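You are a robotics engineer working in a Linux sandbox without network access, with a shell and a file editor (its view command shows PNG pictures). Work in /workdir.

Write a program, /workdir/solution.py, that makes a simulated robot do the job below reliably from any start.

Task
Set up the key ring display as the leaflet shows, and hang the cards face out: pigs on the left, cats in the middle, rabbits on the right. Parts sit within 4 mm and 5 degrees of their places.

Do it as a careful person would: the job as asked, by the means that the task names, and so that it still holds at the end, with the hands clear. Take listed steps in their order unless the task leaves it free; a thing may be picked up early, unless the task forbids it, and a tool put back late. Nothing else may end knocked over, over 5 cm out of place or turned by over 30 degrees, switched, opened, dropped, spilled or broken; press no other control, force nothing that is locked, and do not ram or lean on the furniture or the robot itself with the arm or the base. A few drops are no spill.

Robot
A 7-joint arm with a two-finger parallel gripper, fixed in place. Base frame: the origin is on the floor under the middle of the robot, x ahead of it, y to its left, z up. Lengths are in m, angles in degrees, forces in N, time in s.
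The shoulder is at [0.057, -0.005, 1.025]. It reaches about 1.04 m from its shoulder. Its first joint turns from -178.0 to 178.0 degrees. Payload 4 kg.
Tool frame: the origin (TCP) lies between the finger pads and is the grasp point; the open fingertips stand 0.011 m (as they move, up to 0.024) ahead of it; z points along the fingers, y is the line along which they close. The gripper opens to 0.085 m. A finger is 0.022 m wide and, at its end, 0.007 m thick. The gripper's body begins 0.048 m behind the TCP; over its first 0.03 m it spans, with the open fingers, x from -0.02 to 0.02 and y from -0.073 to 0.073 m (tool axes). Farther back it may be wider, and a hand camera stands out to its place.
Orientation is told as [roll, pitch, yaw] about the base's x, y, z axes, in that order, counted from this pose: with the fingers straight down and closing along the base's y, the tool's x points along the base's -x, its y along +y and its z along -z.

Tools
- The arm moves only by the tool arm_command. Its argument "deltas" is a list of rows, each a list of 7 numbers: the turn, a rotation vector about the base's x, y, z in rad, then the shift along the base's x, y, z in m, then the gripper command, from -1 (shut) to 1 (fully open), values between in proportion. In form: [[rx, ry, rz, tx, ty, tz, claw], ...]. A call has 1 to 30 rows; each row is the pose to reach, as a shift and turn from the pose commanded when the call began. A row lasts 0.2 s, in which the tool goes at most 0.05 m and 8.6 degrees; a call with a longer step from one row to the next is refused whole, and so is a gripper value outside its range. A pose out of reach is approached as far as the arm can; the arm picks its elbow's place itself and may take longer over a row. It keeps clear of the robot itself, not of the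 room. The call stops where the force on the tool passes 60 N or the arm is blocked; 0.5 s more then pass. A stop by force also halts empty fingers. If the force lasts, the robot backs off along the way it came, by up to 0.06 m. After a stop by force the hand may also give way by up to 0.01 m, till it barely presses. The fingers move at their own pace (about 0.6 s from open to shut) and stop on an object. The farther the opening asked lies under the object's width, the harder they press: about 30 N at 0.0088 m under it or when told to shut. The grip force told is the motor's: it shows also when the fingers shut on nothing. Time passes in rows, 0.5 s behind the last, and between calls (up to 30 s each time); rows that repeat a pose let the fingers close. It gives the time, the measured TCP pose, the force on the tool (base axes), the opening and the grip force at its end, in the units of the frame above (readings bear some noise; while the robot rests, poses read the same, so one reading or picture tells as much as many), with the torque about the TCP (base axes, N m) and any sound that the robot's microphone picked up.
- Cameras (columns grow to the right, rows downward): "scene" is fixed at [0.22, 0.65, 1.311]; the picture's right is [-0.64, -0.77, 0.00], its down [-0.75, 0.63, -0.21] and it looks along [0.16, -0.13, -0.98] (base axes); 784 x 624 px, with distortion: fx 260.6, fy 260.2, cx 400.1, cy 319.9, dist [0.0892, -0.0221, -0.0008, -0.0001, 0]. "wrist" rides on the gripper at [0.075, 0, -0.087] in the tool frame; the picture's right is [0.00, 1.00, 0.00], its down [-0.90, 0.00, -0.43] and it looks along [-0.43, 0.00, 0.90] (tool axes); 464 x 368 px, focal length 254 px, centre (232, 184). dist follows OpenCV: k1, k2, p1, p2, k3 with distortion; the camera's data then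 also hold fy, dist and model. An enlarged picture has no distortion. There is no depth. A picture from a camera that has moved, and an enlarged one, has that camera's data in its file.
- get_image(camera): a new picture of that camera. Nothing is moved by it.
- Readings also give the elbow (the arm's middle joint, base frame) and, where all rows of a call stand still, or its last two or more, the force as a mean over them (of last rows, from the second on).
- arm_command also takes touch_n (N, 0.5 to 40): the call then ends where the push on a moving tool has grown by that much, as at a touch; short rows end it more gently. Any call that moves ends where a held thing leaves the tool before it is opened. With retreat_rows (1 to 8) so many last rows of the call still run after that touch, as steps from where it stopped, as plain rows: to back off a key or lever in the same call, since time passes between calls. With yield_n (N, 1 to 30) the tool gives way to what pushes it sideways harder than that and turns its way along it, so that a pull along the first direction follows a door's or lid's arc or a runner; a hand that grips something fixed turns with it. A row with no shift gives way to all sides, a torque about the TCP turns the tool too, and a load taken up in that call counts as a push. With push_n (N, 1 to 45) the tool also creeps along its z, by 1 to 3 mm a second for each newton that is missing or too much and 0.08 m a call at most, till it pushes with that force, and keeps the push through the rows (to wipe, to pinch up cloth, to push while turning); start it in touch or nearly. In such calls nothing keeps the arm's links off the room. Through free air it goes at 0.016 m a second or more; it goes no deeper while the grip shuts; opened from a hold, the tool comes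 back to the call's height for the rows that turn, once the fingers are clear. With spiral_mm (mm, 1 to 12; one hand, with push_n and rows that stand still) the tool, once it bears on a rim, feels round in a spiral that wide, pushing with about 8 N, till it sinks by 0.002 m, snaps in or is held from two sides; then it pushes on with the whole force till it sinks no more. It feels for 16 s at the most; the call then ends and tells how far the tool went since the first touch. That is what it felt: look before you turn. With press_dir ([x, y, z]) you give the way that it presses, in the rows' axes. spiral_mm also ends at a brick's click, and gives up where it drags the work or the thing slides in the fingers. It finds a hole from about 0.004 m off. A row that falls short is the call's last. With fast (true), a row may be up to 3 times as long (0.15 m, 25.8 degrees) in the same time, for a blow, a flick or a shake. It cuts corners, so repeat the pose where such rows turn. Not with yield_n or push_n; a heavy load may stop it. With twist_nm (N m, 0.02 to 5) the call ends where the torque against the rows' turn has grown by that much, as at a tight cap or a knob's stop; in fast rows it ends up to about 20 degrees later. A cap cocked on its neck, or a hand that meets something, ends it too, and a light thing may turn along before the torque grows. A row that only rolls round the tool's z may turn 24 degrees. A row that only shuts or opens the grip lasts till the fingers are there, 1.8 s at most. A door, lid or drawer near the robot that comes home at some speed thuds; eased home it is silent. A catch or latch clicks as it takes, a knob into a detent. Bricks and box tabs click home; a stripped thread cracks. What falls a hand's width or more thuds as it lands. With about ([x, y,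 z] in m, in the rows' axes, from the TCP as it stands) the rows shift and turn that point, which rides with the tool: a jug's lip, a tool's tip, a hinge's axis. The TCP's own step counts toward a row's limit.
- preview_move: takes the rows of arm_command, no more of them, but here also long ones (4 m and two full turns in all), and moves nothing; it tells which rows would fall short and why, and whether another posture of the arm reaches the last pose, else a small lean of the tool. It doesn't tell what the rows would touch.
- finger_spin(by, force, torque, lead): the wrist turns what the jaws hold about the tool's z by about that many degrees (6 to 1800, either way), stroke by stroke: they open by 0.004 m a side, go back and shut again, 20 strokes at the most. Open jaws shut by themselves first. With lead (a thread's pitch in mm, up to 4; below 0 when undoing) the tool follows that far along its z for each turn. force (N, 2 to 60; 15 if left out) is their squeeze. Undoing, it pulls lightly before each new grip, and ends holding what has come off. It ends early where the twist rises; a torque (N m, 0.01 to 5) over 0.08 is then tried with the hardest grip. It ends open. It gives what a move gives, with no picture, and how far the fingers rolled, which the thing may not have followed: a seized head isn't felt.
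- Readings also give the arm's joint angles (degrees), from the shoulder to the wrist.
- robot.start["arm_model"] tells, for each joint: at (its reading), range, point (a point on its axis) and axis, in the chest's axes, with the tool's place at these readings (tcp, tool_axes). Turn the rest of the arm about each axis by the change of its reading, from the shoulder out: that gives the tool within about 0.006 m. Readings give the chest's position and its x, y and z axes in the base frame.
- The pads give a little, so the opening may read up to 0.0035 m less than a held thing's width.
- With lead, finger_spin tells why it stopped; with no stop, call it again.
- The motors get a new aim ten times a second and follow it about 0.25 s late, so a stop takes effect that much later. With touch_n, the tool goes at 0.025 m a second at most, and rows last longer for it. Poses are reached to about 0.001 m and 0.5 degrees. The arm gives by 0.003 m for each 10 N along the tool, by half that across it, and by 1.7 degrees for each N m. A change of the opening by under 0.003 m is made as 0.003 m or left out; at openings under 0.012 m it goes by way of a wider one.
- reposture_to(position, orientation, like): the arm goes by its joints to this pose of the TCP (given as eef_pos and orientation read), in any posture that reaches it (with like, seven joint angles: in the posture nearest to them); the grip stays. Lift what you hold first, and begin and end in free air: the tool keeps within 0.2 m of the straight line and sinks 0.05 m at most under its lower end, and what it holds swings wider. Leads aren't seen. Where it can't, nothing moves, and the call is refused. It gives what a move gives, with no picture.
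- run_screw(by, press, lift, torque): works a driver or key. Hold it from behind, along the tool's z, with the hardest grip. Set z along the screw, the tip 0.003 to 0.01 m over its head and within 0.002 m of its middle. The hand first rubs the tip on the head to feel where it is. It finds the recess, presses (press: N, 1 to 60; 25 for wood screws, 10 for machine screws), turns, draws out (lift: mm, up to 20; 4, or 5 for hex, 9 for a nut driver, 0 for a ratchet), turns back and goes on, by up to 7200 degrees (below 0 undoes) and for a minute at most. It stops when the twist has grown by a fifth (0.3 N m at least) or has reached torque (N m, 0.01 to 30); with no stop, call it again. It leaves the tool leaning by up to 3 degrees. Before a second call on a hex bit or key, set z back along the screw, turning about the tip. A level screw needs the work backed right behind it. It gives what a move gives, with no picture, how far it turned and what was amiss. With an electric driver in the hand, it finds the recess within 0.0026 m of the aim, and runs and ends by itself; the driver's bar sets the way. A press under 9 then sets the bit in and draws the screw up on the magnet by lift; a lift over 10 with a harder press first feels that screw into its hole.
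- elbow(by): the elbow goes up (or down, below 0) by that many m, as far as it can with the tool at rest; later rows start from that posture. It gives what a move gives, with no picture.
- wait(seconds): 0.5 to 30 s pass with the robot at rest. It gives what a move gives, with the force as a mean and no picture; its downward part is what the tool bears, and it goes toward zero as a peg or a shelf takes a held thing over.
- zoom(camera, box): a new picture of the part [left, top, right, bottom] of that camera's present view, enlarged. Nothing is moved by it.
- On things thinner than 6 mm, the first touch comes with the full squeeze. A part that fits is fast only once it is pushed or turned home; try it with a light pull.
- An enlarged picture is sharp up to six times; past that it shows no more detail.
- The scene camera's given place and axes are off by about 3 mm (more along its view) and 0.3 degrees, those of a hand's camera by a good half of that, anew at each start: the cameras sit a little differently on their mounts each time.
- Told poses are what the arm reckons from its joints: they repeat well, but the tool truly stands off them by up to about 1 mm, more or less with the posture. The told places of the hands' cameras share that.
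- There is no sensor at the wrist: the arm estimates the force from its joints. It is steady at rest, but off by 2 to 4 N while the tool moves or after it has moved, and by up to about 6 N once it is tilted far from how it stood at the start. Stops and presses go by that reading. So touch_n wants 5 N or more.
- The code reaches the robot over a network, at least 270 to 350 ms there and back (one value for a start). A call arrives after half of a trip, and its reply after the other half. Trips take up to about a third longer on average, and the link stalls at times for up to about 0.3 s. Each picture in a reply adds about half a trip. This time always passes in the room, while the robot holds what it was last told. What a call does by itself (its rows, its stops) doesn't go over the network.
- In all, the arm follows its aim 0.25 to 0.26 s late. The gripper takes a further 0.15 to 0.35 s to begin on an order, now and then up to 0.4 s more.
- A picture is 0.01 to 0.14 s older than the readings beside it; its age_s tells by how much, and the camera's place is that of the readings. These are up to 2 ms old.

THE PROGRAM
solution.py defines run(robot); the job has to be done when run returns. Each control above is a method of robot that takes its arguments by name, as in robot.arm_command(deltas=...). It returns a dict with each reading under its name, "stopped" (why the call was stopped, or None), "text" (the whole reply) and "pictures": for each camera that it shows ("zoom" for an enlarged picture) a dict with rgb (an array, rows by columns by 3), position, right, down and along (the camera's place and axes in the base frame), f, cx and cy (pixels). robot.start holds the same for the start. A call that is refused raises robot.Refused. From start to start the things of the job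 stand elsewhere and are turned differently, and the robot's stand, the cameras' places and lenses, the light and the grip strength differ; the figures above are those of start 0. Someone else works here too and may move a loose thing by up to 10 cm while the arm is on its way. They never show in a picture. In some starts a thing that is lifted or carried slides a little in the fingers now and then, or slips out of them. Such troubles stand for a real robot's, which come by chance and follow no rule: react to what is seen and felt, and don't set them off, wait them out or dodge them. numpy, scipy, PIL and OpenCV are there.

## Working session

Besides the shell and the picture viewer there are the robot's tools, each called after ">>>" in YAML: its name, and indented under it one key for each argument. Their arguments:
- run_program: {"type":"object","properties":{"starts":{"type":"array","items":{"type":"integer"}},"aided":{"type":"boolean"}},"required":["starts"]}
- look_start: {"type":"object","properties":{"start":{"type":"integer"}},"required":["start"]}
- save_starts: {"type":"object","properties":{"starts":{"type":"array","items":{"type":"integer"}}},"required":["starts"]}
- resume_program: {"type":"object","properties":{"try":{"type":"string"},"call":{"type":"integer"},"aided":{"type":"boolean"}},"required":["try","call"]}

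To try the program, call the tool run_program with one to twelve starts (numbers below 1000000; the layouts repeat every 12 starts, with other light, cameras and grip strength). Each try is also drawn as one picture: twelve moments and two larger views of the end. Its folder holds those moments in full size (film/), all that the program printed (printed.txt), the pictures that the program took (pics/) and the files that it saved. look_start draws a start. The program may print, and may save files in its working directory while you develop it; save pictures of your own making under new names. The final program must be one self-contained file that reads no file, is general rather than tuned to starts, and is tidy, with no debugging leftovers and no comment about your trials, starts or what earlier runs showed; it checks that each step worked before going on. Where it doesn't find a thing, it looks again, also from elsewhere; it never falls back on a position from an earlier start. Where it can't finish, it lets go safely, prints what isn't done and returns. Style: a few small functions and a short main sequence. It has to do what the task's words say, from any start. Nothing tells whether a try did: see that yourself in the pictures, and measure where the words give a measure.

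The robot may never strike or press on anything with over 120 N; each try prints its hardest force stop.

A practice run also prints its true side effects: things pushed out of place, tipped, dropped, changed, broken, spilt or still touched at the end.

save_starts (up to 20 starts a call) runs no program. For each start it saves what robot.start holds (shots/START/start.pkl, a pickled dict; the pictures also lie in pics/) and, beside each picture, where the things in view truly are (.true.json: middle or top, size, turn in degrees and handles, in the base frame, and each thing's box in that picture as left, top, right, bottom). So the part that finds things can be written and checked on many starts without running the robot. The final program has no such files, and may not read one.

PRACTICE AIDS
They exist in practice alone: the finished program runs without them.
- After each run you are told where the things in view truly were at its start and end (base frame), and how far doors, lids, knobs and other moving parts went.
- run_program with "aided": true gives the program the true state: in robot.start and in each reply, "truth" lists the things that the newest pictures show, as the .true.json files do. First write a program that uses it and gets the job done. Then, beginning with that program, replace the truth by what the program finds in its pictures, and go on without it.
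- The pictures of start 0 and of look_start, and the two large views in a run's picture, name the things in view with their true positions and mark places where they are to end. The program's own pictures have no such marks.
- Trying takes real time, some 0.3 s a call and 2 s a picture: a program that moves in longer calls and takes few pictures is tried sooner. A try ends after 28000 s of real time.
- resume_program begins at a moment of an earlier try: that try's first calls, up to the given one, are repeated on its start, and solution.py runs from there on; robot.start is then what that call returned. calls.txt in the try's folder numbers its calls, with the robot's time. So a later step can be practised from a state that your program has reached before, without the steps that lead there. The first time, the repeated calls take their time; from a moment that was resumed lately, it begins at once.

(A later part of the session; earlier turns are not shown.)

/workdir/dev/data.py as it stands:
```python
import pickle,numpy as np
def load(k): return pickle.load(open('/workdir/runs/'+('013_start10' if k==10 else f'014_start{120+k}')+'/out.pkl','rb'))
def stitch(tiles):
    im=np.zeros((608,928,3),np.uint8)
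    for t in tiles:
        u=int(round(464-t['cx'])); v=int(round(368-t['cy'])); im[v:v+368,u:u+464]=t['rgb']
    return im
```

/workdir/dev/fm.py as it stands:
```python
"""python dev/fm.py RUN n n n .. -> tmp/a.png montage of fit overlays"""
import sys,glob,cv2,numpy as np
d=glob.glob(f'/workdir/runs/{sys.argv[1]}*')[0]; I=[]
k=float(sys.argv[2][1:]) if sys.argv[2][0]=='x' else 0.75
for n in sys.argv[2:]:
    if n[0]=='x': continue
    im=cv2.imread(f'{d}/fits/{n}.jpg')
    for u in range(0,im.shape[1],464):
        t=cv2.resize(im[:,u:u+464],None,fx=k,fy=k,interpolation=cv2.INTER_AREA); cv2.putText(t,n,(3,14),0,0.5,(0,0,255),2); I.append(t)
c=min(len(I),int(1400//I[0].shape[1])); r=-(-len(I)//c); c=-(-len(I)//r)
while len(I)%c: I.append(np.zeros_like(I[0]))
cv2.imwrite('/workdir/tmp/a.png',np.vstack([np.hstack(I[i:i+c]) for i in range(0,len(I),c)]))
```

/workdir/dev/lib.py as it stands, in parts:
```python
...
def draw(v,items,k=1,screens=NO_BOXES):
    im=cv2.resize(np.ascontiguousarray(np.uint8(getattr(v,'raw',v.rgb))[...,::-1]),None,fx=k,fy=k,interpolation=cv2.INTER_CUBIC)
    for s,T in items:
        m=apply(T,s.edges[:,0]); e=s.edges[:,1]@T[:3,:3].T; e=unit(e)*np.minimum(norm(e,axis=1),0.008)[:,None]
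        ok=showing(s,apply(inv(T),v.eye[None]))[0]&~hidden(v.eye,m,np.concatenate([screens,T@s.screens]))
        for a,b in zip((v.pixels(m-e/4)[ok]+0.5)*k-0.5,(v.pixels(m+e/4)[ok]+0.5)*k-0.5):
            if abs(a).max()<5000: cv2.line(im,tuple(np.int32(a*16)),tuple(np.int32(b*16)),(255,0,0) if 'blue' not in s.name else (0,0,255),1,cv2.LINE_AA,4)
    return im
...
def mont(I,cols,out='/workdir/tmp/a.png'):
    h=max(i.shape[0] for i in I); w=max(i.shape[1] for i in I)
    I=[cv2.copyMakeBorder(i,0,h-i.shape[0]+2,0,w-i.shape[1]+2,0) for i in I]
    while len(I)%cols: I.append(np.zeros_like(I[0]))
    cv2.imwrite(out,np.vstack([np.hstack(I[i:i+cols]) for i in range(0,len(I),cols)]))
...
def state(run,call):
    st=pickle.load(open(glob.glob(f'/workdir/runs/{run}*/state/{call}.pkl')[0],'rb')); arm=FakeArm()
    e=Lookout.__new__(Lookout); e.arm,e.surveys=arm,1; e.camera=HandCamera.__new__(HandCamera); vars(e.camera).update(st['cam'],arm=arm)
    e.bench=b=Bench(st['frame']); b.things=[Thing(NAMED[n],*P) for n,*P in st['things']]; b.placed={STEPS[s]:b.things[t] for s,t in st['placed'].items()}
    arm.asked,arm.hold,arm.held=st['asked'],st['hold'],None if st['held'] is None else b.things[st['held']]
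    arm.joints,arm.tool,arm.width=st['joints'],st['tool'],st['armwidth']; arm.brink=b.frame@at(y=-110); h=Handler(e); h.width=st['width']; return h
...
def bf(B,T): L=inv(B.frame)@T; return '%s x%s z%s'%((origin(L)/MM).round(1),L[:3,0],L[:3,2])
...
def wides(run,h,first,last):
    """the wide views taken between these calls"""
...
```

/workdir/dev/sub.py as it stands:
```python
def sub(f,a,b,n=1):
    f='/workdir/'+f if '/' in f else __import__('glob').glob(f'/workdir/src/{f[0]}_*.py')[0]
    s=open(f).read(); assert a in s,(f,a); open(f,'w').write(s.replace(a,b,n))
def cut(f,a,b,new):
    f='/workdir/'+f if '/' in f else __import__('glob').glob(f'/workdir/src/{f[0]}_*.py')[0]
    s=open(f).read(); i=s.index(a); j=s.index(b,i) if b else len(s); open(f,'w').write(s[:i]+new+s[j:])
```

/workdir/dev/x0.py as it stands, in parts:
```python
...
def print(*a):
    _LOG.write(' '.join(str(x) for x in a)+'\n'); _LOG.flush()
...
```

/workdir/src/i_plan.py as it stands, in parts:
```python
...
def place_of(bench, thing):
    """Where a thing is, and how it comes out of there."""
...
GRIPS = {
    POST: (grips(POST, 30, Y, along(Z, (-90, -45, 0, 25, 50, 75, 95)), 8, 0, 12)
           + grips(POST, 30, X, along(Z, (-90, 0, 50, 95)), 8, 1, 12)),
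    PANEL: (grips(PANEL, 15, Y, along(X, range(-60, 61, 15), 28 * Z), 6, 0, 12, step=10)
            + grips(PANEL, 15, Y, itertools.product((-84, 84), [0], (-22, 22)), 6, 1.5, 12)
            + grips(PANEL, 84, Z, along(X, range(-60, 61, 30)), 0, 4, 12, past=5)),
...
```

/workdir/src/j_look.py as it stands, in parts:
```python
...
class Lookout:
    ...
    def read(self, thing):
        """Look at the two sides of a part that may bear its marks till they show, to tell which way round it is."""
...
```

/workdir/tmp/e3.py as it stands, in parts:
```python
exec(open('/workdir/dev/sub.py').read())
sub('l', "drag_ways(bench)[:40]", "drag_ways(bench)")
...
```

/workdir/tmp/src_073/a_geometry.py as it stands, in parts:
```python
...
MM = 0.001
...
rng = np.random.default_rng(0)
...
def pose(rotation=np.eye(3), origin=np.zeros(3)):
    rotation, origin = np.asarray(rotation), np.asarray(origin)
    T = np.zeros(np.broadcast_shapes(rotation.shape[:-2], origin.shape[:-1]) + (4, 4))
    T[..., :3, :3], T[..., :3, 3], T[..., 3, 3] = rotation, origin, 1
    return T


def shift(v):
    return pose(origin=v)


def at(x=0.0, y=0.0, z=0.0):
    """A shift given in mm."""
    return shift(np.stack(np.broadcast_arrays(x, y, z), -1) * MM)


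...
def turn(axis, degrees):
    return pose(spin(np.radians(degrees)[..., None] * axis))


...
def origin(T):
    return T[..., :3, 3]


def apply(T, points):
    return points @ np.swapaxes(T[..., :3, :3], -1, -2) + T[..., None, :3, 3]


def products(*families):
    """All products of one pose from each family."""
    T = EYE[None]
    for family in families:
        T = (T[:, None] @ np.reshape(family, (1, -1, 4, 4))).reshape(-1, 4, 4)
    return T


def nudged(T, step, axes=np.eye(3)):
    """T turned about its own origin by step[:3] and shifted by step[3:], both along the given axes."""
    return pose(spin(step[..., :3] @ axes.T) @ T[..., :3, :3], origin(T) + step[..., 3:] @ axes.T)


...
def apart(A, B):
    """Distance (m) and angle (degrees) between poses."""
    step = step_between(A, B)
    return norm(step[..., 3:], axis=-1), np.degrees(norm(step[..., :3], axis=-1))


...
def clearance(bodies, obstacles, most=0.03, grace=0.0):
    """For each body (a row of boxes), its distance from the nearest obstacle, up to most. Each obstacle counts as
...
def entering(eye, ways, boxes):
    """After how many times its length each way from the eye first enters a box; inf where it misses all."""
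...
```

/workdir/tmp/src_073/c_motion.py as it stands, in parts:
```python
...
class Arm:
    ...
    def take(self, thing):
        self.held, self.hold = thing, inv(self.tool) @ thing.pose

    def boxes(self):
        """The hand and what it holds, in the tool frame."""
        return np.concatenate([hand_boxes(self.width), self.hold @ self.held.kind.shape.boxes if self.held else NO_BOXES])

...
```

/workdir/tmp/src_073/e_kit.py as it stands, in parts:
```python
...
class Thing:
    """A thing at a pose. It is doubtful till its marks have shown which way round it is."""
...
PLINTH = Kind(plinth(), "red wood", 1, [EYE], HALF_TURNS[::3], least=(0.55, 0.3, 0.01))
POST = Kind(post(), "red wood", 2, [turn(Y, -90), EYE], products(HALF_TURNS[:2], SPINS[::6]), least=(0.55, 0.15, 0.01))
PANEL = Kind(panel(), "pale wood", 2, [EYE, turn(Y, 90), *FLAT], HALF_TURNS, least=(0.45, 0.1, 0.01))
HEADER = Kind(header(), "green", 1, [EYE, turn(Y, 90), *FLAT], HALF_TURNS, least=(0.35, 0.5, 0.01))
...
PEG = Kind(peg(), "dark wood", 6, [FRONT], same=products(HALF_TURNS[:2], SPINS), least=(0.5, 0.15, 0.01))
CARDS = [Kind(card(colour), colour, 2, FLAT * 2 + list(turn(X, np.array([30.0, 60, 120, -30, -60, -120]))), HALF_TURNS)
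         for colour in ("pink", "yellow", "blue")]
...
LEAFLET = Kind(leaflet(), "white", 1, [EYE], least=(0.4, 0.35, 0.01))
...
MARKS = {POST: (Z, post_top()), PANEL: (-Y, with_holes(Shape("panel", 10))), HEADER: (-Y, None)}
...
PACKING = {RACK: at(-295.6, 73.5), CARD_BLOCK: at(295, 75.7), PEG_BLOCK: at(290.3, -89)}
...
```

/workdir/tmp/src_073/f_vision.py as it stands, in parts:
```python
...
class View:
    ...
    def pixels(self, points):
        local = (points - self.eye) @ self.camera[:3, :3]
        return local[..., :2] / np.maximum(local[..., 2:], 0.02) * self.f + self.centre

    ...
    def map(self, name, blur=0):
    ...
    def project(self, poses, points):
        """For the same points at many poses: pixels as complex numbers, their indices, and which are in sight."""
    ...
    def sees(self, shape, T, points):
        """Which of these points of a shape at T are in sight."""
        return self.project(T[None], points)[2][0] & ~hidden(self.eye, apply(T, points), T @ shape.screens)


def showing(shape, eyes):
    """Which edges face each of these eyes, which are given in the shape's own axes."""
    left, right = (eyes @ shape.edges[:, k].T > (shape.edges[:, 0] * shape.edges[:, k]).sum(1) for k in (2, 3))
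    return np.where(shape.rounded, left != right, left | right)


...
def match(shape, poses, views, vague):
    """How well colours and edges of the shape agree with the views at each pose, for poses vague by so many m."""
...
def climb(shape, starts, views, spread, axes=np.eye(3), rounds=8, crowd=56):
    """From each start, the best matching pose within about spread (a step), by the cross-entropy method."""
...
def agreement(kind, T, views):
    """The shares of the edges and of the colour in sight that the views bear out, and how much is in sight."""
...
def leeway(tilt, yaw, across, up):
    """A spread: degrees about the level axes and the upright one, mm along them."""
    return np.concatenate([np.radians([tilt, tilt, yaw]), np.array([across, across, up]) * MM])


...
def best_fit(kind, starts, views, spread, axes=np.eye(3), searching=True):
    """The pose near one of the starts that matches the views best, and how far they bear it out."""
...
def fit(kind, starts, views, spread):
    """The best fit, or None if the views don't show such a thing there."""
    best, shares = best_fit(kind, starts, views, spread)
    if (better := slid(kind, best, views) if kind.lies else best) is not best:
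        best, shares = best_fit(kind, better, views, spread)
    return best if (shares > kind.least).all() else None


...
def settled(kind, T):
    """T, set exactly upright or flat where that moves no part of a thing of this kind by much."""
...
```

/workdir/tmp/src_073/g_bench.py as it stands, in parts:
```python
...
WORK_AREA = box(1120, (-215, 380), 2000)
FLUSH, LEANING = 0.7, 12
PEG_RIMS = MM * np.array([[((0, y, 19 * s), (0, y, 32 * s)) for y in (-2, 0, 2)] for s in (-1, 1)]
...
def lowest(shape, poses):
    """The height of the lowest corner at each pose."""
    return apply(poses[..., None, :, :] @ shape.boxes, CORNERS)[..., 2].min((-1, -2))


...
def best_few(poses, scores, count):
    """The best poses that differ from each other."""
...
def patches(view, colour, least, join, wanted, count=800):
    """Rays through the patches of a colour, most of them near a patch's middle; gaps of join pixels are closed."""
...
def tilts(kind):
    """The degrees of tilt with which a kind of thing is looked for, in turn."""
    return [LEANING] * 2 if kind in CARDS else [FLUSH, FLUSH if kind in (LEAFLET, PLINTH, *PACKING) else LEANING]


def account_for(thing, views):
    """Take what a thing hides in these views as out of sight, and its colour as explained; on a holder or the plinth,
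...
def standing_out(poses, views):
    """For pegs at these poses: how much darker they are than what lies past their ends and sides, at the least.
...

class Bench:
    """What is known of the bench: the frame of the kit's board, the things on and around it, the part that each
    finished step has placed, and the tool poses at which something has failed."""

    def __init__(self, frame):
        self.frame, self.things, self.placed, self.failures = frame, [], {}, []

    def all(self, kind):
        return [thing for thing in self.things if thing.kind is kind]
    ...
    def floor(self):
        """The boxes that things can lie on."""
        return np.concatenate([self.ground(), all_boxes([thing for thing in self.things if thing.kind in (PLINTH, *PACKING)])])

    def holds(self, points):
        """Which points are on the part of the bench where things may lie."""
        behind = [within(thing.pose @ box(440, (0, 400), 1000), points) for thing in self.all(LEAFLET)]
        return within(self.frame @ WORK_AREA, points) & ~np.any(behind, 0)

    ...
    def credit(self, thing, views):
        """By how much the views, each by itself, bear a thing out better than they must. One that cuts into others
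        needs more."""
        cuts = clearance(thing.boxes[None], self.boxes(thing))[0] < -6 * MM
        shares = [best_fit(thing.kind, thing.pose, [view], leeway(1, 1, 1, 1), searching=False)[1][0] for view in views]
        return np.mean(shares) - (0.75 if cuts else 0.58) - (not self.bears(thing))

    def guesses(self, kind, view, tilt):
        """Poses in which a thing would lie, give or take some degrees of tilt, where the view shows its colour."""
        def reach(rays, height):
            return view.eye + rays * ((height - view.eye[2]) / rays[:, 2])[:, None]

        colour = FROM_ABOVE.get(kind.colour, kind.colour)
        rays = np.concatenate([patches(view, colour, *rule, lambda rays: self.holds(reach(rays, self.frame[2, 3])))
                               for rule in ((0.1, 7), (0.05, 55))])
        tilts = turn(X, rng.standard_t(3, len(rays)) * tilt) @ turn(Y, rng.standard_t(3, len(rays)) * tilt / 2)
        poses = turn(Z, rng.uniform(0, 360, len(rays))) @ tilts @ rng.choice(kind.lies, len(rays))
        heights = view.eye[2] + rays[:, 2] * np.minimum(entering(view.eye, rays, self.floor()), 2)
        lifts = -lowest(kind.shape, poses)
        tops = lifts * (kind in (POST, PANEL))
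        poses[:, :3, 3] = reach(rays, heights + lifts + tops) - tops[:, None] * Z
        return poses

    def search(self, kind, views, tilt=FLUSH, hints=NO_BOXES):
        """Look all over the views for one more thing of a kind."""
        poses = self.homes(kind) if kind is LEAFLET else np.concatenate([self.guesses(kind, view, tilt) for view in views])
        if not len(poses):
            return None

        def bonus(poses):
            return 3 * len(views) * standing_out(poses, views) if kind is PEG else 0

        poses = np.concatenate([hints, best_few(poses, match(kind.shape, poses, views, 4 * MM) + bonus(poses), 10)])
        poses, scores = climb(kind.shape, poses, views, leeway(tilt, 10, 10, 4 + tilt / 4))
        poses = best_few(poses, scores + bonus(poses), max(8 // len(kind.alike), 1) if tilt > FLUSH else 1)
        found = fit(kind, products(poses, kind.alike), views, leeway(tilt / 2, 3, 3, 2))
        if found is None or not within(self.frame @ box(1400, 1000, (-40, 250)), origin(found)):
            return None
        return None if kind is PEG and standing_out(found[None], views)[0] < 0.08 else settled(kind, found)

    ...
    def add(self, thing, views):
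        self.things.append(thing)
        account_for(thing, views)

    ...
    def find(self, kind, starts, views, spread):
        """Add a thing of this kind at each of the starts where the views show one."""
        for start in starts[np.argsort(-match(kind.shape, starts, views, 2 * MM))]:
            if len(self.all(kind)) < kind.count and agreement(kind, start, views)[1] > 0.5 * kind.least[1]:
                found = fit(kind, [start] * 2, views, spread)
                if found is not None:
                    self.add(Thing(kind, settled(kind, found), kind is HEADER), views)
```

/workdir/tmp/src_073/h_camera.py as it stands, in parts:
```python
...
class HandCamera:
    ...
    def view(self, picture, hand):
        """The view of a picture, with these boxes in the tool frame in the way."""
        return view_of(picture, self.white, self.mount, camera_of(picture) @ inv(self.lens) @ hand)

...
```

```bash
cd /workdir && export OMP_NUM_THREADS=1 OPENBLAS_NUM_THREADS=1 && python dev/fm.py 073_start49 x0.75 246 250 269 272 274 279 283 285
```

```text
(no output)
```

View /workdir/tmp/a.png

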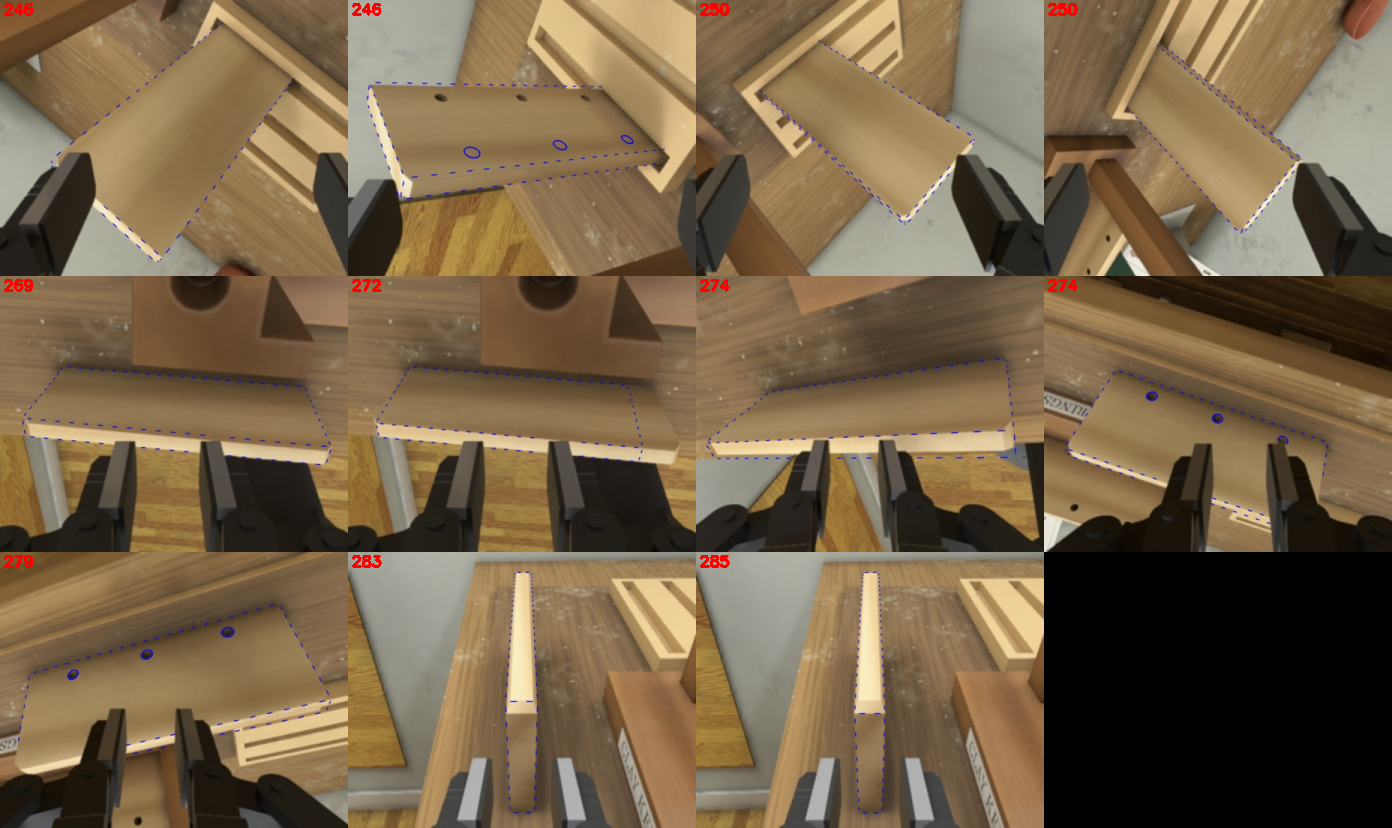

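```bash
cd /workdir && export OMP_NUM_THREADS=1 OPENBLAS_NUM_THREADS=1 && cat > tmp/e.py <<'E'
exec(open('/workdir/dev/sub.py').read())
sub('g','self.add(Thing(kind, settled(kind, found), kind is HEADER), views)','self.add(Thing(kind, settled(kind, found), kind is HEADER or kind in MARKS and bool(self.placed)), views)')
sub('g','''        """By how much the views, each by itself, bear a thing out better than they must. One that cuts into others
        needs more."""
        cuts = clearance(thing.boxes[None], self.boxes(thing))[0] < -6 * MM
''','''        """By how much the views, each by itself, bear a thing out better than they must. One that cuts into others
        where they have no place for it needs more."""
        cuts = clearance(thing.boxes[None], self.boxes(thing))[0] < -6 * MM and not place_of(self, thing).mouths
''')
E
python tmp/e.py; cat > tmp/lp.py <<'E'
exec(open('/workdir/dev/lib.py').read())
run='073_start49'; h=state(run,670); B=h.bench; V=wides(run,h,577,605); print(len(V),[t.kind.shape.name for t in B.things if t.kind is PANEL])
for t in B.things: account_for(t,V)
last=None
for tilt in (12,25,35,45):
    t0=time.time(); out=[]
    for k in range(6):
        T=B.search(PANEL,V,tilt); out.append('-' if T is None else '%s %.2f'%((origin(inv(B.frame)@T)/MM).round(),agreement(PANEL,T,V)[0]))
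    print(tilt,out,round(time.time()-t0,1))
mont([cv2.resize(draw(v,[]),None,fx=0.7,fy=0.7) for v in V],2)
E
python tmp/lp.py
```

```text
4 ['panel']
12 ['-', '-', '-', '-', '[283. -98.  31.] 0.54', '-'] 12.2
25 ['-', '-', '-', '-', '-', '-'] 10.9
35 ['-', '-', '-', '-', '-', '[286. -98.  19.] 0.50'] 15.8
45 ['-', '-', '-', '-', '-', '-'] 14.1
```

View /workdir/tmp/a.png

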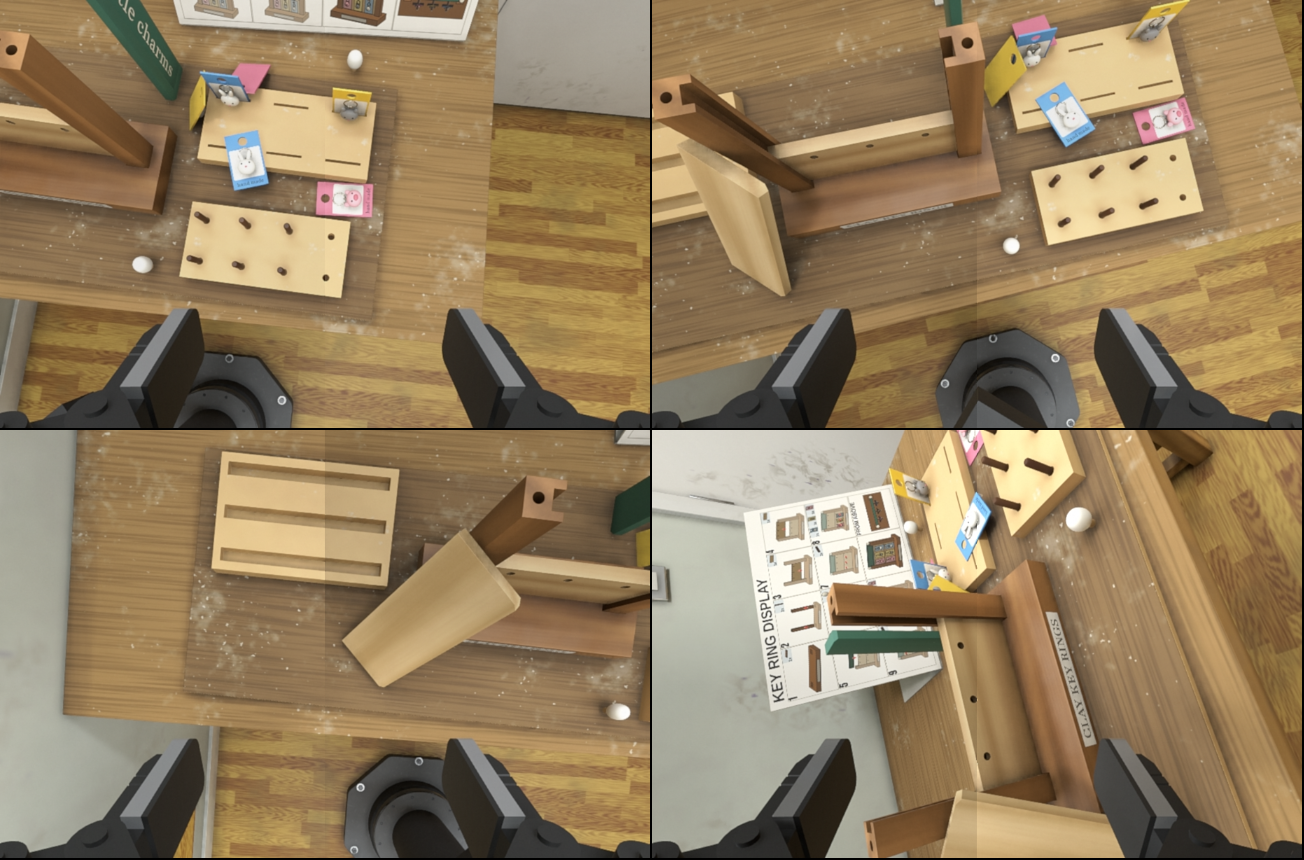

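```bash
cd /workdir && export OMP_NUM_THREADS=1 OPENBLAS_NUM_THREADS=1 && cat > tmp/lp.py <<'E'
exec(open('/workdir/dev/lib.py').read())
from scipy.optimize import least_squares
run='073_start49'; h=state(run,670); B=h.bench; V=wides(run,h,577,605)
for t in B.things: account_for(t,V)
v=V[2]; px=np.array([[343,643-430],[381,687-430],[519,603-430],[468,533-430]])/0.7
P=np.array([[-103,7.5,42],[-103,7.5,-42],[103,7.5,-42],[103,7.5,42]])*MM
best=[]
for s in (1,-1):
  for _ in range(20):
    T0=B.frame@at(-170,-40,90)@pose(Rotation.random().as_matrix())
    r=least_squares(lambda x:(v.pixels(apply(nudged(T0,x),P*[1,s,1]))-px).ravel(),np.zeros(6)); T=nudged(T0,r.x)
    if (v.eye-origin(T))@T[:3,1]*s>0: best.append((r.cost,T))
T=min(best,key=itemgetter(0))[1]; T,sh=best_fit(PANEL,products(T,PANEL.alike),V,leeway(4,4,8,8)); print(bf(B,T),inv(B.frame)[:3,:3]@T[:3,1],sh,[match(PANEL.shape,T[None],V,m*MM) for m in (4,2,0.5)])
pickle.dump(T,open('/workdir/tmp/lp.pkl','wb'))
for tilt in (12,35):
    G=np.concatenate([B.guesses(PANEL,v,tilt) for v in V]); sc=match(PANEL.shape,G,V,4*MM); d,a=np.min([apart(G,T@A) for A in PANEL.alike],0)
    print(tilt,len(G),np.sort(sc)[-5:],(d<0.04).sum(),((d<0.04)&(a<25)).sum(),sc[(d<0.04)&(a<25)])
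mont([cv2.resize(np.where(v.map('pale wood')[...,None]>0.1,np.uint8([0,0,255]),draw(v,[(PANEL.shape,T)])),None,fx=0.5,fy=0.5) for v in V[1:3]],2)
print([ (f[230,620],f[260,690]) for f in V[2].features[:3]])
E
python tmp/lp.py
```

```text
[-154.7  -60.1   91.8] x[-0.4  -0.41 -0.82] z[-0.7   0.71 -0.01] [-0.59 -0.57  0.58] [0.56 0.37 1.05] [array([1.79]), array([1.79]), array([1.52])]
12 6400 [1.28 1.3  1.4  1.52 2.06] 73 3 [-0.35 -0.28  0.3 ]
35 6400 [1.24 1.28 1.37 1.37 1.47] 174 6 [-0.47 -0.39 -0.09 -0.04 -0.19 -0.78]
[(np.float32(-63.680527), np.float32(-62.41691)), (np.float32(0.41011998), np.float32(0.31312627)), (np.float32(0.067210674), np.float32(0.22269392))]
```

View /workdir/tmp/a.png

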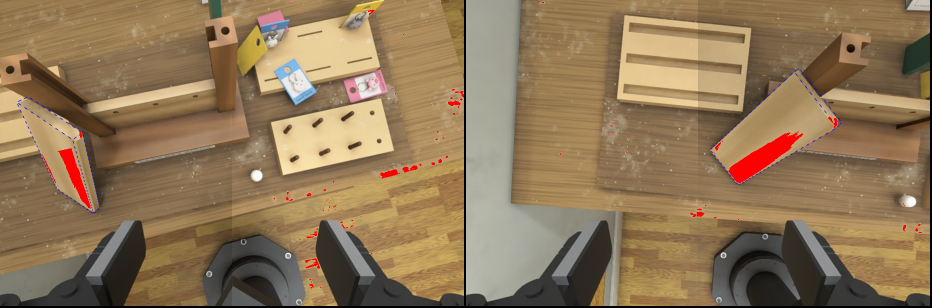

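```bash
cd /workdir && export OMP_NUM_THREADS=1 OPENBLAS_NUM_THREADS=1 && sed -n 1,60p src/d_shapes.py; cat > tmp/lp2.py <<'E'
exec(open('/workdir/dev/lib.py').read())
run='073_start49'; h=state(run,670); B=h.bench; V=wides(run,h,577,605); T=pickle.load(open('/workdir/tmp/lp.pkl','rb'))
for t in B.things: account_for(t,V)
def erase(v,shape,P):
    shown=showing(shape,apply(inv(P),v.eye[None]))[0]&v.sees(shape,P,shape.edges[:,0])
    ends=v.pixels(apply(P,shape.edges[shown,:1]+shape.edges[shown,1:2]*[[-0.5],[0.5]]))
    left=cv2.polylines(np.ones(v.depth.shape,np.float32),np.int32(ends.round()),False,0.1,5)
    v.maps={('edges',0):v.map('edges')*left,**{k:m for k,m in v.maps.items() if k[0]!='edges'}}
for v in V:
    for t in B.things: erase(v,t.kind.shape,t.pose)
print([match(PANEL.shape,T[None],V,m*MM) for m in (10,4,2,0.5)])
for tilt in (12,35):
  for vague in (4,10):
    G=np.concatenate([B.guesses(PANEL,v,tilt) for v in V]); sc=match(PANEL.shape,G,V,vague*MM); d,a=np.min([apart(G,T@A) for A in PANEL.alike],0)
    print(tilt,vague,len(G),np.sort(sc)[-5:],(d<0.04).sum(),((d<0.04)&(a<25)).sum(),sc[(d<0.04)&(a<25)])
# basin
for dd,aa in ((10,5),(20,10),(30,15)):
    S=nudged(T,rng.normal(size=(12,6))*np.repeat([np.radians(aa),dd*MM],3)/1.7); P,sc=climb(PANEL.shape,S,V,leeway(12,12,20,15)); print(dd,aa,sc,apart(P,T)[0]/MM)
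mont([cv2.resize(np.uint8(np.abs(v.map('edges'))*255)[...,None].repeat(3,2),None,fx=0.6,fy=0.6,interpolation=cv2.INTER_AREA) for v in V[1:3]],2)
E
python tmp/lp2.py
```

```text
# ---------------------------------------------------------------- shapes

class Shape:
    """What a thing looks like and the room it takes, built up from pieces given in mm."""

    def __init__(self, name, grain):
        self.name, self.grain = name, grain * MM
        self.edges = np.zeros((0, 4, 3))    # middle, extent, normals of the faces on its two sides
        self.rounded = np.zeros(0, bool)    # such an edge shows only on the outline
        self.spots = np.zeros((0, 2, 3))    # middle, normal times area
        self.colours = np.zeros(0, "U12")
        self.boxes = self.screens = NO_BOXES

    def edge(self, first, last, left, right, rounded=False, weight=1):
        count = int(np.ceil(norm(last - first) / self.grain))
        step = (last - first) / count
        rows = [[first + (i + 0.5) * step, weight * step, left, right] for i in range(count)]
        self.edges, self.rounded = np.concatenate([self.edges, rows]), np.append(self.rounded, [rounded] * count)

    def paint(self, middles, areas, colour):
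        self.spots = np.concatenate([self.spots, np.stack(np.broadcast_arrays(middles, areas), 1)])
        self.colours = np.append(self.colours, [colour] * len(middles))

    def face(self, middle, u, v, colour, weight=1):
        """Paint the rectangle middle +- u +- v, which faces along u x v."""
        counts = [int(np.ceil(norm(side) / self.grain)) for side in (u, v)]
        grid = np.array(list(itertools.product(*[(2 * np.arange(n) + 1) / n - 1 for n in counts])))
        self.paint(middle + grid @ np.array([u, v]), 4 * weight * np.cross(u, v) / len(grid), colour)

    def solid(self, *boxes, screen=True):
        self.boxes = np.concatenate([self.boxes, boxes])
        return self.screened(*boxes) if screen else self

    def screened(self, *boxes):
        self.screens = np.concatenate([self.screens, boxes])
        return self

    def bare(self, region):
        """Take the paint off within a box."""
        kept = np.abs(apply(inv(region), self.spots[:, 0])).max(1) > 1
        self.spots, self.colours = self.spots[kept], self.colours[kept]
        return self

    def block(self, body, colour, ends=1):
        """A box, whose short edges count ends times."""
        middle, sides = origin(body), body[:3, :3].T
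        for u, v, w in (np.roll(sides, k, 0) for k in range(3)):
            for s, t in itertools.product((-1, 1), repeat=2):
                self.edge(middle + s * v + t * w - u, middle + s * v + t * w + u, unit(s * v), unit(t * w),
                          weight=ends if norm(u) < 0.016 else 1)
            for s in (-1, 1):
                self.face(middle + s * w, s * u, v, colour)
        return self.solid(body)

    def line(self, points, normal, weight=1):
        points = np.array(points) * MM
        for first, last in zip(points, points[1:]):
            self.edge(first, last, normal, normal, weight=weight)
        return self

[array([1.31]), array([1.56]), array([1.56]), array([1.32])]
12 4 6400 [1.21 1.23 1.28 1.61 1.94] 67 1 [0.14]
12 10 6400 [2.15 2.15 2.16 2.21 2.34] 63 1 [0.07]
35 4 6400 [1.34 1.35 1.56 1.58 2.02] 170 4 [-0.44  0.06 -0.26 -0.4 ]
35 10 6400 [2.33 2.35 2.46 2.75 2.79] 169 5 [-0.26 -0.27 -0.5   0.19 -0.44]
10 5 [1.25 1.12 1.03 1.34 1.17 1.23 1.28 1.36 1.16 1.26 1.25 1.3 ] [5.42 5.42 0.97 2.76 0.87 1.81 1.07 2.94 1.68 4.59 0.32 2.62]
20 10 [0.36 1.29 1.1  1.18 1.03 1.26 1.32 1.24 1.02 1.21 1.17 1.13] [44.87  1.49  1.23  1.94  8.59  2.59  4.24  3.79  3.98  2.95  1.13  6.81]
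30 15 [1.08 1.27 1.09 1.33 0.61 1.24 1.21 1.03 0.65 0.99 0.87 0.71] [ 3.75  3.72  5.66  4.54 18.68  3.85  6.15  9.41 21.44  9.23 11.4  12.82]
```

View /workdir/tmp/a.png

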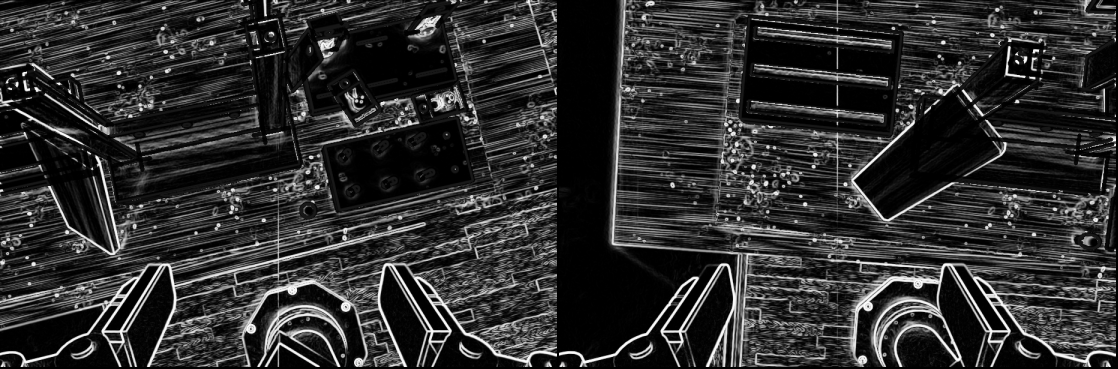

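```bash
cd /workdir && export OMP_NUM_THREADS=1 OPENBLAS_NUM_THREADS=1 && cat > tmp/lp2.py <<'E'
exec(open('/workdir/dev/lib.py').read())
run='073_start49'; h=state(run,670); B=h.bench; V=wides(run,h,577,605); T=pickle.load(open('/workdir/tmp/lp.pkl','rb'))
for t in B.things: account_for(t,V)
def grain(shape,poses,views):
    total=0
    for v in views:
        if 'g' not in vars(v): v.g=cv2.blur(np.abs(v.map('edges')),(5,5))
        _,index,seen=v.project(poses,shape.spots[::3,0]*0.85); total=total+(v.g.take(index)*seen).mean(1)
    return total
print(match(PANEL.shape,T[None],V,4*MM),grain(PANEL.shape,T[None],V))
def guesses(self,kind,view,tilt):
    def reach(rays, height): return view.eye + rays * ((height - view.eye[2]) / rays[:, 2])[:, None]
    rays = patches(view, kind.colour, 0.1,7, lambda rays: self.holds(reach(rays, self.frame[2, 3])),1600)
    tl = turn(X, rng.standard_t(3, len(rays)) * tilt) @ turn(Y, rng.standard_t(3, len(rays)) * tilt / 2)
    poses = turn(Z, rng.uniform(0, 360, len(rays))) @ tl @ rng.choice(kind.lies, len(rays))
    heights = view.eye[2] + rays[:, 2] * np.minimum(entering(view.eye, rays, self.floor()), 2)
    lifts = -lowest(kind.shape, poses)
    off=origin(poses@shift(rng.choice(kind.shape.spots[:,0],len(rays))))
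    poses[:, :3, 3] = reach(rays, heights + lifts + off[:,2]) - off
    return poses
for name,g in (('old',Bench.guesses),('spot',guesses)):
 for tilt in (12,30):
  for k in (0,6):
    hit=0; t0=time.time(); top=[]
    for _ in range(6):
        G=np.concatenate([g(B,PANEL,v,tilt) for v in V]); P=best_few(G,match(PANEL.shape,G,V,4*MM)-k*grain(PANEL.shape,G,V),10)
        P,sc=climb(PANEL.shape,P,V,leeway(tilt,10,10+tilt/3,4+tilt/4)); sc=sc-k*grain(PANEL.shape,P,V); d=apart(P,T)[0]; hit+=d[sc.argmax()]<0.015; top.append((round(float(sc.max()),1),int(d.min()/MM)))
    print(name,tilt,k,hit,top,round(time.time()-t0))
E
python tmp/lp2.py
```

```text
[1.79] [0.18]
old 12 0 0 [(1.6, 156), (1.8, 247), (1.9, 255), (1.7, 255), (1.7, 267), (1.6, 253)] 10
old 12 6 0 [(0.8, 148), (0.9, 124), (0.8, 131), (0.5, 153), (0.2, 124), (0.6, 143)] 12
old 30 0 0 [(1.7, 235), (1.5, 222), (1.6, 241), (1.7, 231), (1.9, 245), (1.6, 234)] 7
old 30 6 0 [(-0.6, 119), (-0.7, 130), (0.6, 125), (0.3, 139), (0.0, 133), (-0.5, 132)] 7
spot 12 0 0 [(2.2, 123), (1.7, 174), (1.8, 229), (2.1, 143), (1.8, 132), (2.0, 126)] 7
spot 12 6 0 [(1.7, 142), (1.9, 92), (1.8, 137), (1.1, 138), (1.8, 115), (1.3, 131)] 7
spot 30 0 0 [(1.7, 152), (2.1, 158), (2.2, 172), (1.8, 134), (1.7, 141), (1.7, 140)] 7
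spot 30 6 2 [(0.4, 152), (0.3, 155), (-0.0, 5), (0.5, 158), (-0.1, 183), (0.2, 8)] 6
```

```bash
cd /workdir && export OMP_NUM_THREADS=1 OPENBLAS_NUM_THREADS=1 && cat > tmp/e.py <<'E'
exec(open('/workdir/dev/sub.py').read())
sub('g','FLUSH, LEANING = 0.7, 12','FLUSH, LEANING, STEEP = 0.7, 12, 30')
sub('g','''    return [LEANING] * 2 if kind in CARDS else [FLUSH, FLUSH if kind in (LEAFLET, PLINTH, *PACKING) else LEANING]''',
'''    return [LEANING] * 2 if kind in CARDS else [FLUSH, LEANING, STEEP] if kind in GRIPS else [FLUSH] * 2''')
sub('g','''class Bench:''','''def grain(shape, poses, views):
    """How streaked the views are within a shape at these poses, as the bench top is and a part is not."""
    found = [view.project(poses, 0.85 * shape.spots[::3, 0]) for view in views]
    return sum((np.abs(view.map("edges", 1)).take(index) * seen).mean(1) for view, (_, index, seen) in zip(views, found))


class Bench:''')
sub('g','''lambda rays: self.holds(reach(rays, self.frame[2, 3])))
                               for rule in ((0.1, 7), (0.05, 55))])''','''lambda rays: self.holds(reach(rays, self.frame[2, 3])))
                               for rule in ([(0.1, 7)] * 3 if tilt == STEEP else [(0.1, 7), (0.05, 55)])])''')
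sub('g','''        tops = lifts * (kind in (POST, PANEL))
        poses[:, :3, 3] = reach(rays, heights + lifts + tops) - tops[:, None] * Z
''','''        aims = lifts[:, None] * Z * (kind in (POST, PANEL))
        if tilt == STEEP:
            aims = origin(poses @ shift(rng.choice(kind.shape.spots[:, 0], len(rays))))
        poses[:, :3, 3] = reach(rays, heights + lifts + aims[:, 2]) - aims
''')
sub('g','''            return 3 * len(views) * standing_out(poses, views) if kind is PEG else 0
''','''            if kind is PEG:
                return 3 * len(views) * standing_out(poses, views)
            return -7 * grain(kind.shape, poses, views) if tilt == STEEP else 0
''')
sub('g','leeway(tilt, 10, 10, 4 + tilt / 4))','leeway(tilt, 10, max(10, tilt / 1.5), 4 + tilt / 4))')
sub('g','leeway(tilt / 2, 3, 3, 2))','leeway(min(tilt, LEANING) / 2, 3, 3, 2))')
E
python tmp/e.py; cat > tmp/lp2.py <<'E'
exec(open('/workdir/dev/lib.py').read())
run='073_start49'; h=state(run,670); B=h.bench; V=wides(run,h,577,605); T=pickle.load(open('/workdir/tmp/lp.pkl','rb'))
for t in B.things: account_for(t,V)
def erase(v,shape,P):
    shown=showing(shape,apply(inv(P),v.eye[None]))[0]&v.sees(shape,P,shape.edges[:,0])
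    ends=v.pixels(apply(P,shape.edges[shown,:1]+shape.edges[shown,1:2]*[[-0.5],[0.5]]))
    left=cv2.polylines(np.ones(v.depth.shape,np.float32),np.int32(ends.round()),False,0.1,5)
    v.maps={('edges',0):v.map('edges')*left,**{k:m for k,m in v.maps.items() if k[0]!='edges'}}
if sys.argv[1]=='1':
  for v in V:
    for t in B.things: erase(v,t.kind.shape,t.pose)
t0=time.time(); out=[]
for k in range(16):
    P=B.search(PANEL,V,30); out.append('-' if P is None else int(apart(P,T)[0]/MM))
print(sys.argv[1],out,round(time.time()-t0,1))
E
(python tmp/lp2.py 0 & python tmp/lp2.py 1; wait)
```

```text
1 ['-', '-', '-', '-', '-', '-', '-', '-', '-', '-', '-', '-', '-', '-', '-', '-'] 35.6
0 ['-', 217, '-', '-', '-', 386, 217, '-', '-', 228, '-', '-', '-', '-', '-', '-'] 36.7
```

```bash
cd /workdir && export OMP_NUM_THREADS=1 OPENBLAS_NUM_THREADS=1 && python - <<'E'
s=open('tmp/lp2.py').read().split('t0=time.time()')[0]
s+='''
print('true',match(PANEL.shape,T[None],V,4*MM),grain(PANEL.shape,T[None],V),fit(PANEL,T,V,leeway(6,3,3,2)) is not None)
for vague,k,n in ((4,7,10),(8,7,10),(8,14,10),(8,14,24)):
  out=[]
  for _ in range(7):
    G=np.concatenate([B.guesses(PANEL,v,30) for v in V]); P=best_few(G,match(PANEL.shape,G,V,vague*MM)-k*grain(PANEL.shape,G,V),n); d0=apart(P,T)[0].min()
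    P,sc=climb(PANEL.shape,P,V,leeway(30,10,20,11)); sc=sc-7*grain(PANEL.shape,P,V); d=apart(P,T)[0]; out.append('%d>%d(%.1f/%.1f)'%(d0/MM,d.min()/MM,sc[d.argmin()],sc.max()))
  print(sys.argv[1],vague,k,n,*out,(origin(inv(B.frame)@P[sc.argmax()])/MM).round())
'''
open('tmp/lp3.py','w').write(s)
E
(python tmp/lp3.py 0 & python tmp/lp3.py 1; wait)
```

```text
true [1.56] [0.17] True
1 4 7 10 23>7(-0.5/0.2) 137>145(-1.1/0.2) 92>128(-0.2/-0.1) 13>1(-0.2/-0.1) 137>135(-0.6/-0.5) 119>161(-0.3/-0.3) 110>112(-0.8/0.2) [-295.   33.    5.]
1 8 7 10 120>119(-2.0/0.2) 112>124(-0.4/0.1) 121>127(-3.9/-0.1) 14>4(-0.3/0.0) 116>147(-2.6/0.1) 16>20(-1.1/0.1) 79>84(-0.6/0.1) [-288.   34.    3.]
1 8 14 10 127>166(-0.1/0.2) 77>134(-0.5/0.3) 111>134(-2.2/-0.1) 9>0(0.2/0.2) 9>2(0.3/0.3) 141>139(-0.6/0.1) 111>118(-1.6/0.0) [-222.  301.   36.]
1 8 14 24 107>136(-0.7/0.0) 51>61(-1.3/0.1) 118>80(-0.8/-0.1) 114>133(-0.7/0.0) 40>54(-2.4/0.2) 116>123(-0.4/0.3) 112>119(-1.8/0.2) [ 300. -111.    6.]
true [1.79] [0.18] True
0 4 7 10 123>147(-0.5/-0.5) 186>160(-1.4/-0.3) 133>196(-0.5/-0.4) 97>128(0.9/0.9) 103>120(0.1/1.7) 132>166(-0.9/-0.6) 133>146(-1.8/0.1) [-150.  311.   89.]
0 8 7 10 108>142(1.2/1.2) 10>12(-0.7/0.4) 121>141(-2.6/1.7) 14>3(-0.0/1.3) 116>150(-3.7/0.4) 16>19(-1.1/0.0) 193>170(-0.8/-0.8) [-288.   30.   34.]
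0 8 14 10 304>235(-2.4/-0.4) 132>143(1.6/1.6) 127>136(-3.4/0.2) 9>7(-0.0/-0.0) 9>0(0.3/1.7) 147>140(-1.0/-0.2) 151>186(-0.2/0.0) [-220.  276.   65.]
0 8 14 24 132>145(-2.1/0.3) 103>134(-1.3/-0.4) 118>156(-2.9/-0.5) 3>7(-0.1/-0.1) 146>155(1.3/1.3) 128>132(-0.8/0.0) 15>2(0.1/0.1) [-156.  -60.   90.]
```

```bash
cd /workdir && export OMP_NUM_THREADS=1 OPENBLAS_NUM_THREADS=1 && cat > tmp/e.py <<'E'
exec(open('/workdir/dev/sub.py').read())
sub('g','return -7 * grain(','return -14 * grain(')
sub('g','match(kind.shape, poses, views, 4 * MM) + bonus(poses), 10)])','match(kind.shape, poses, views, max(4, tilt / 4) * MM) + bonus(poses), 10)])')
sub('g','max(8 // len(kind.alike), 1) if tilt > FLUSH else 1)','max(8 // len(kind.alike), 1) if tilt == LEANING else 1)')
E
python tmp/e.py; sed -i 's/range(16)/range(24)/' tmp/lp2.py; (python tmp/lp2.py 0 & python tmp/lp2.py 1; wait)
```

```text
0 ['-', '-', '-', '-', 374, '-', '-', '-', '-', '-', '-', '-', '-', '-', '-', 180, '-', 180, 188, '-', '-', '-', '-', '-'] 50.8
1 ['-', '-', '-', '-', '-', 219, '-', '-', '-', '-', 208, '-', '-', '-', '-', '-', '-', '-', '-', '-', '-', '-', '-', 0] 53.7
```

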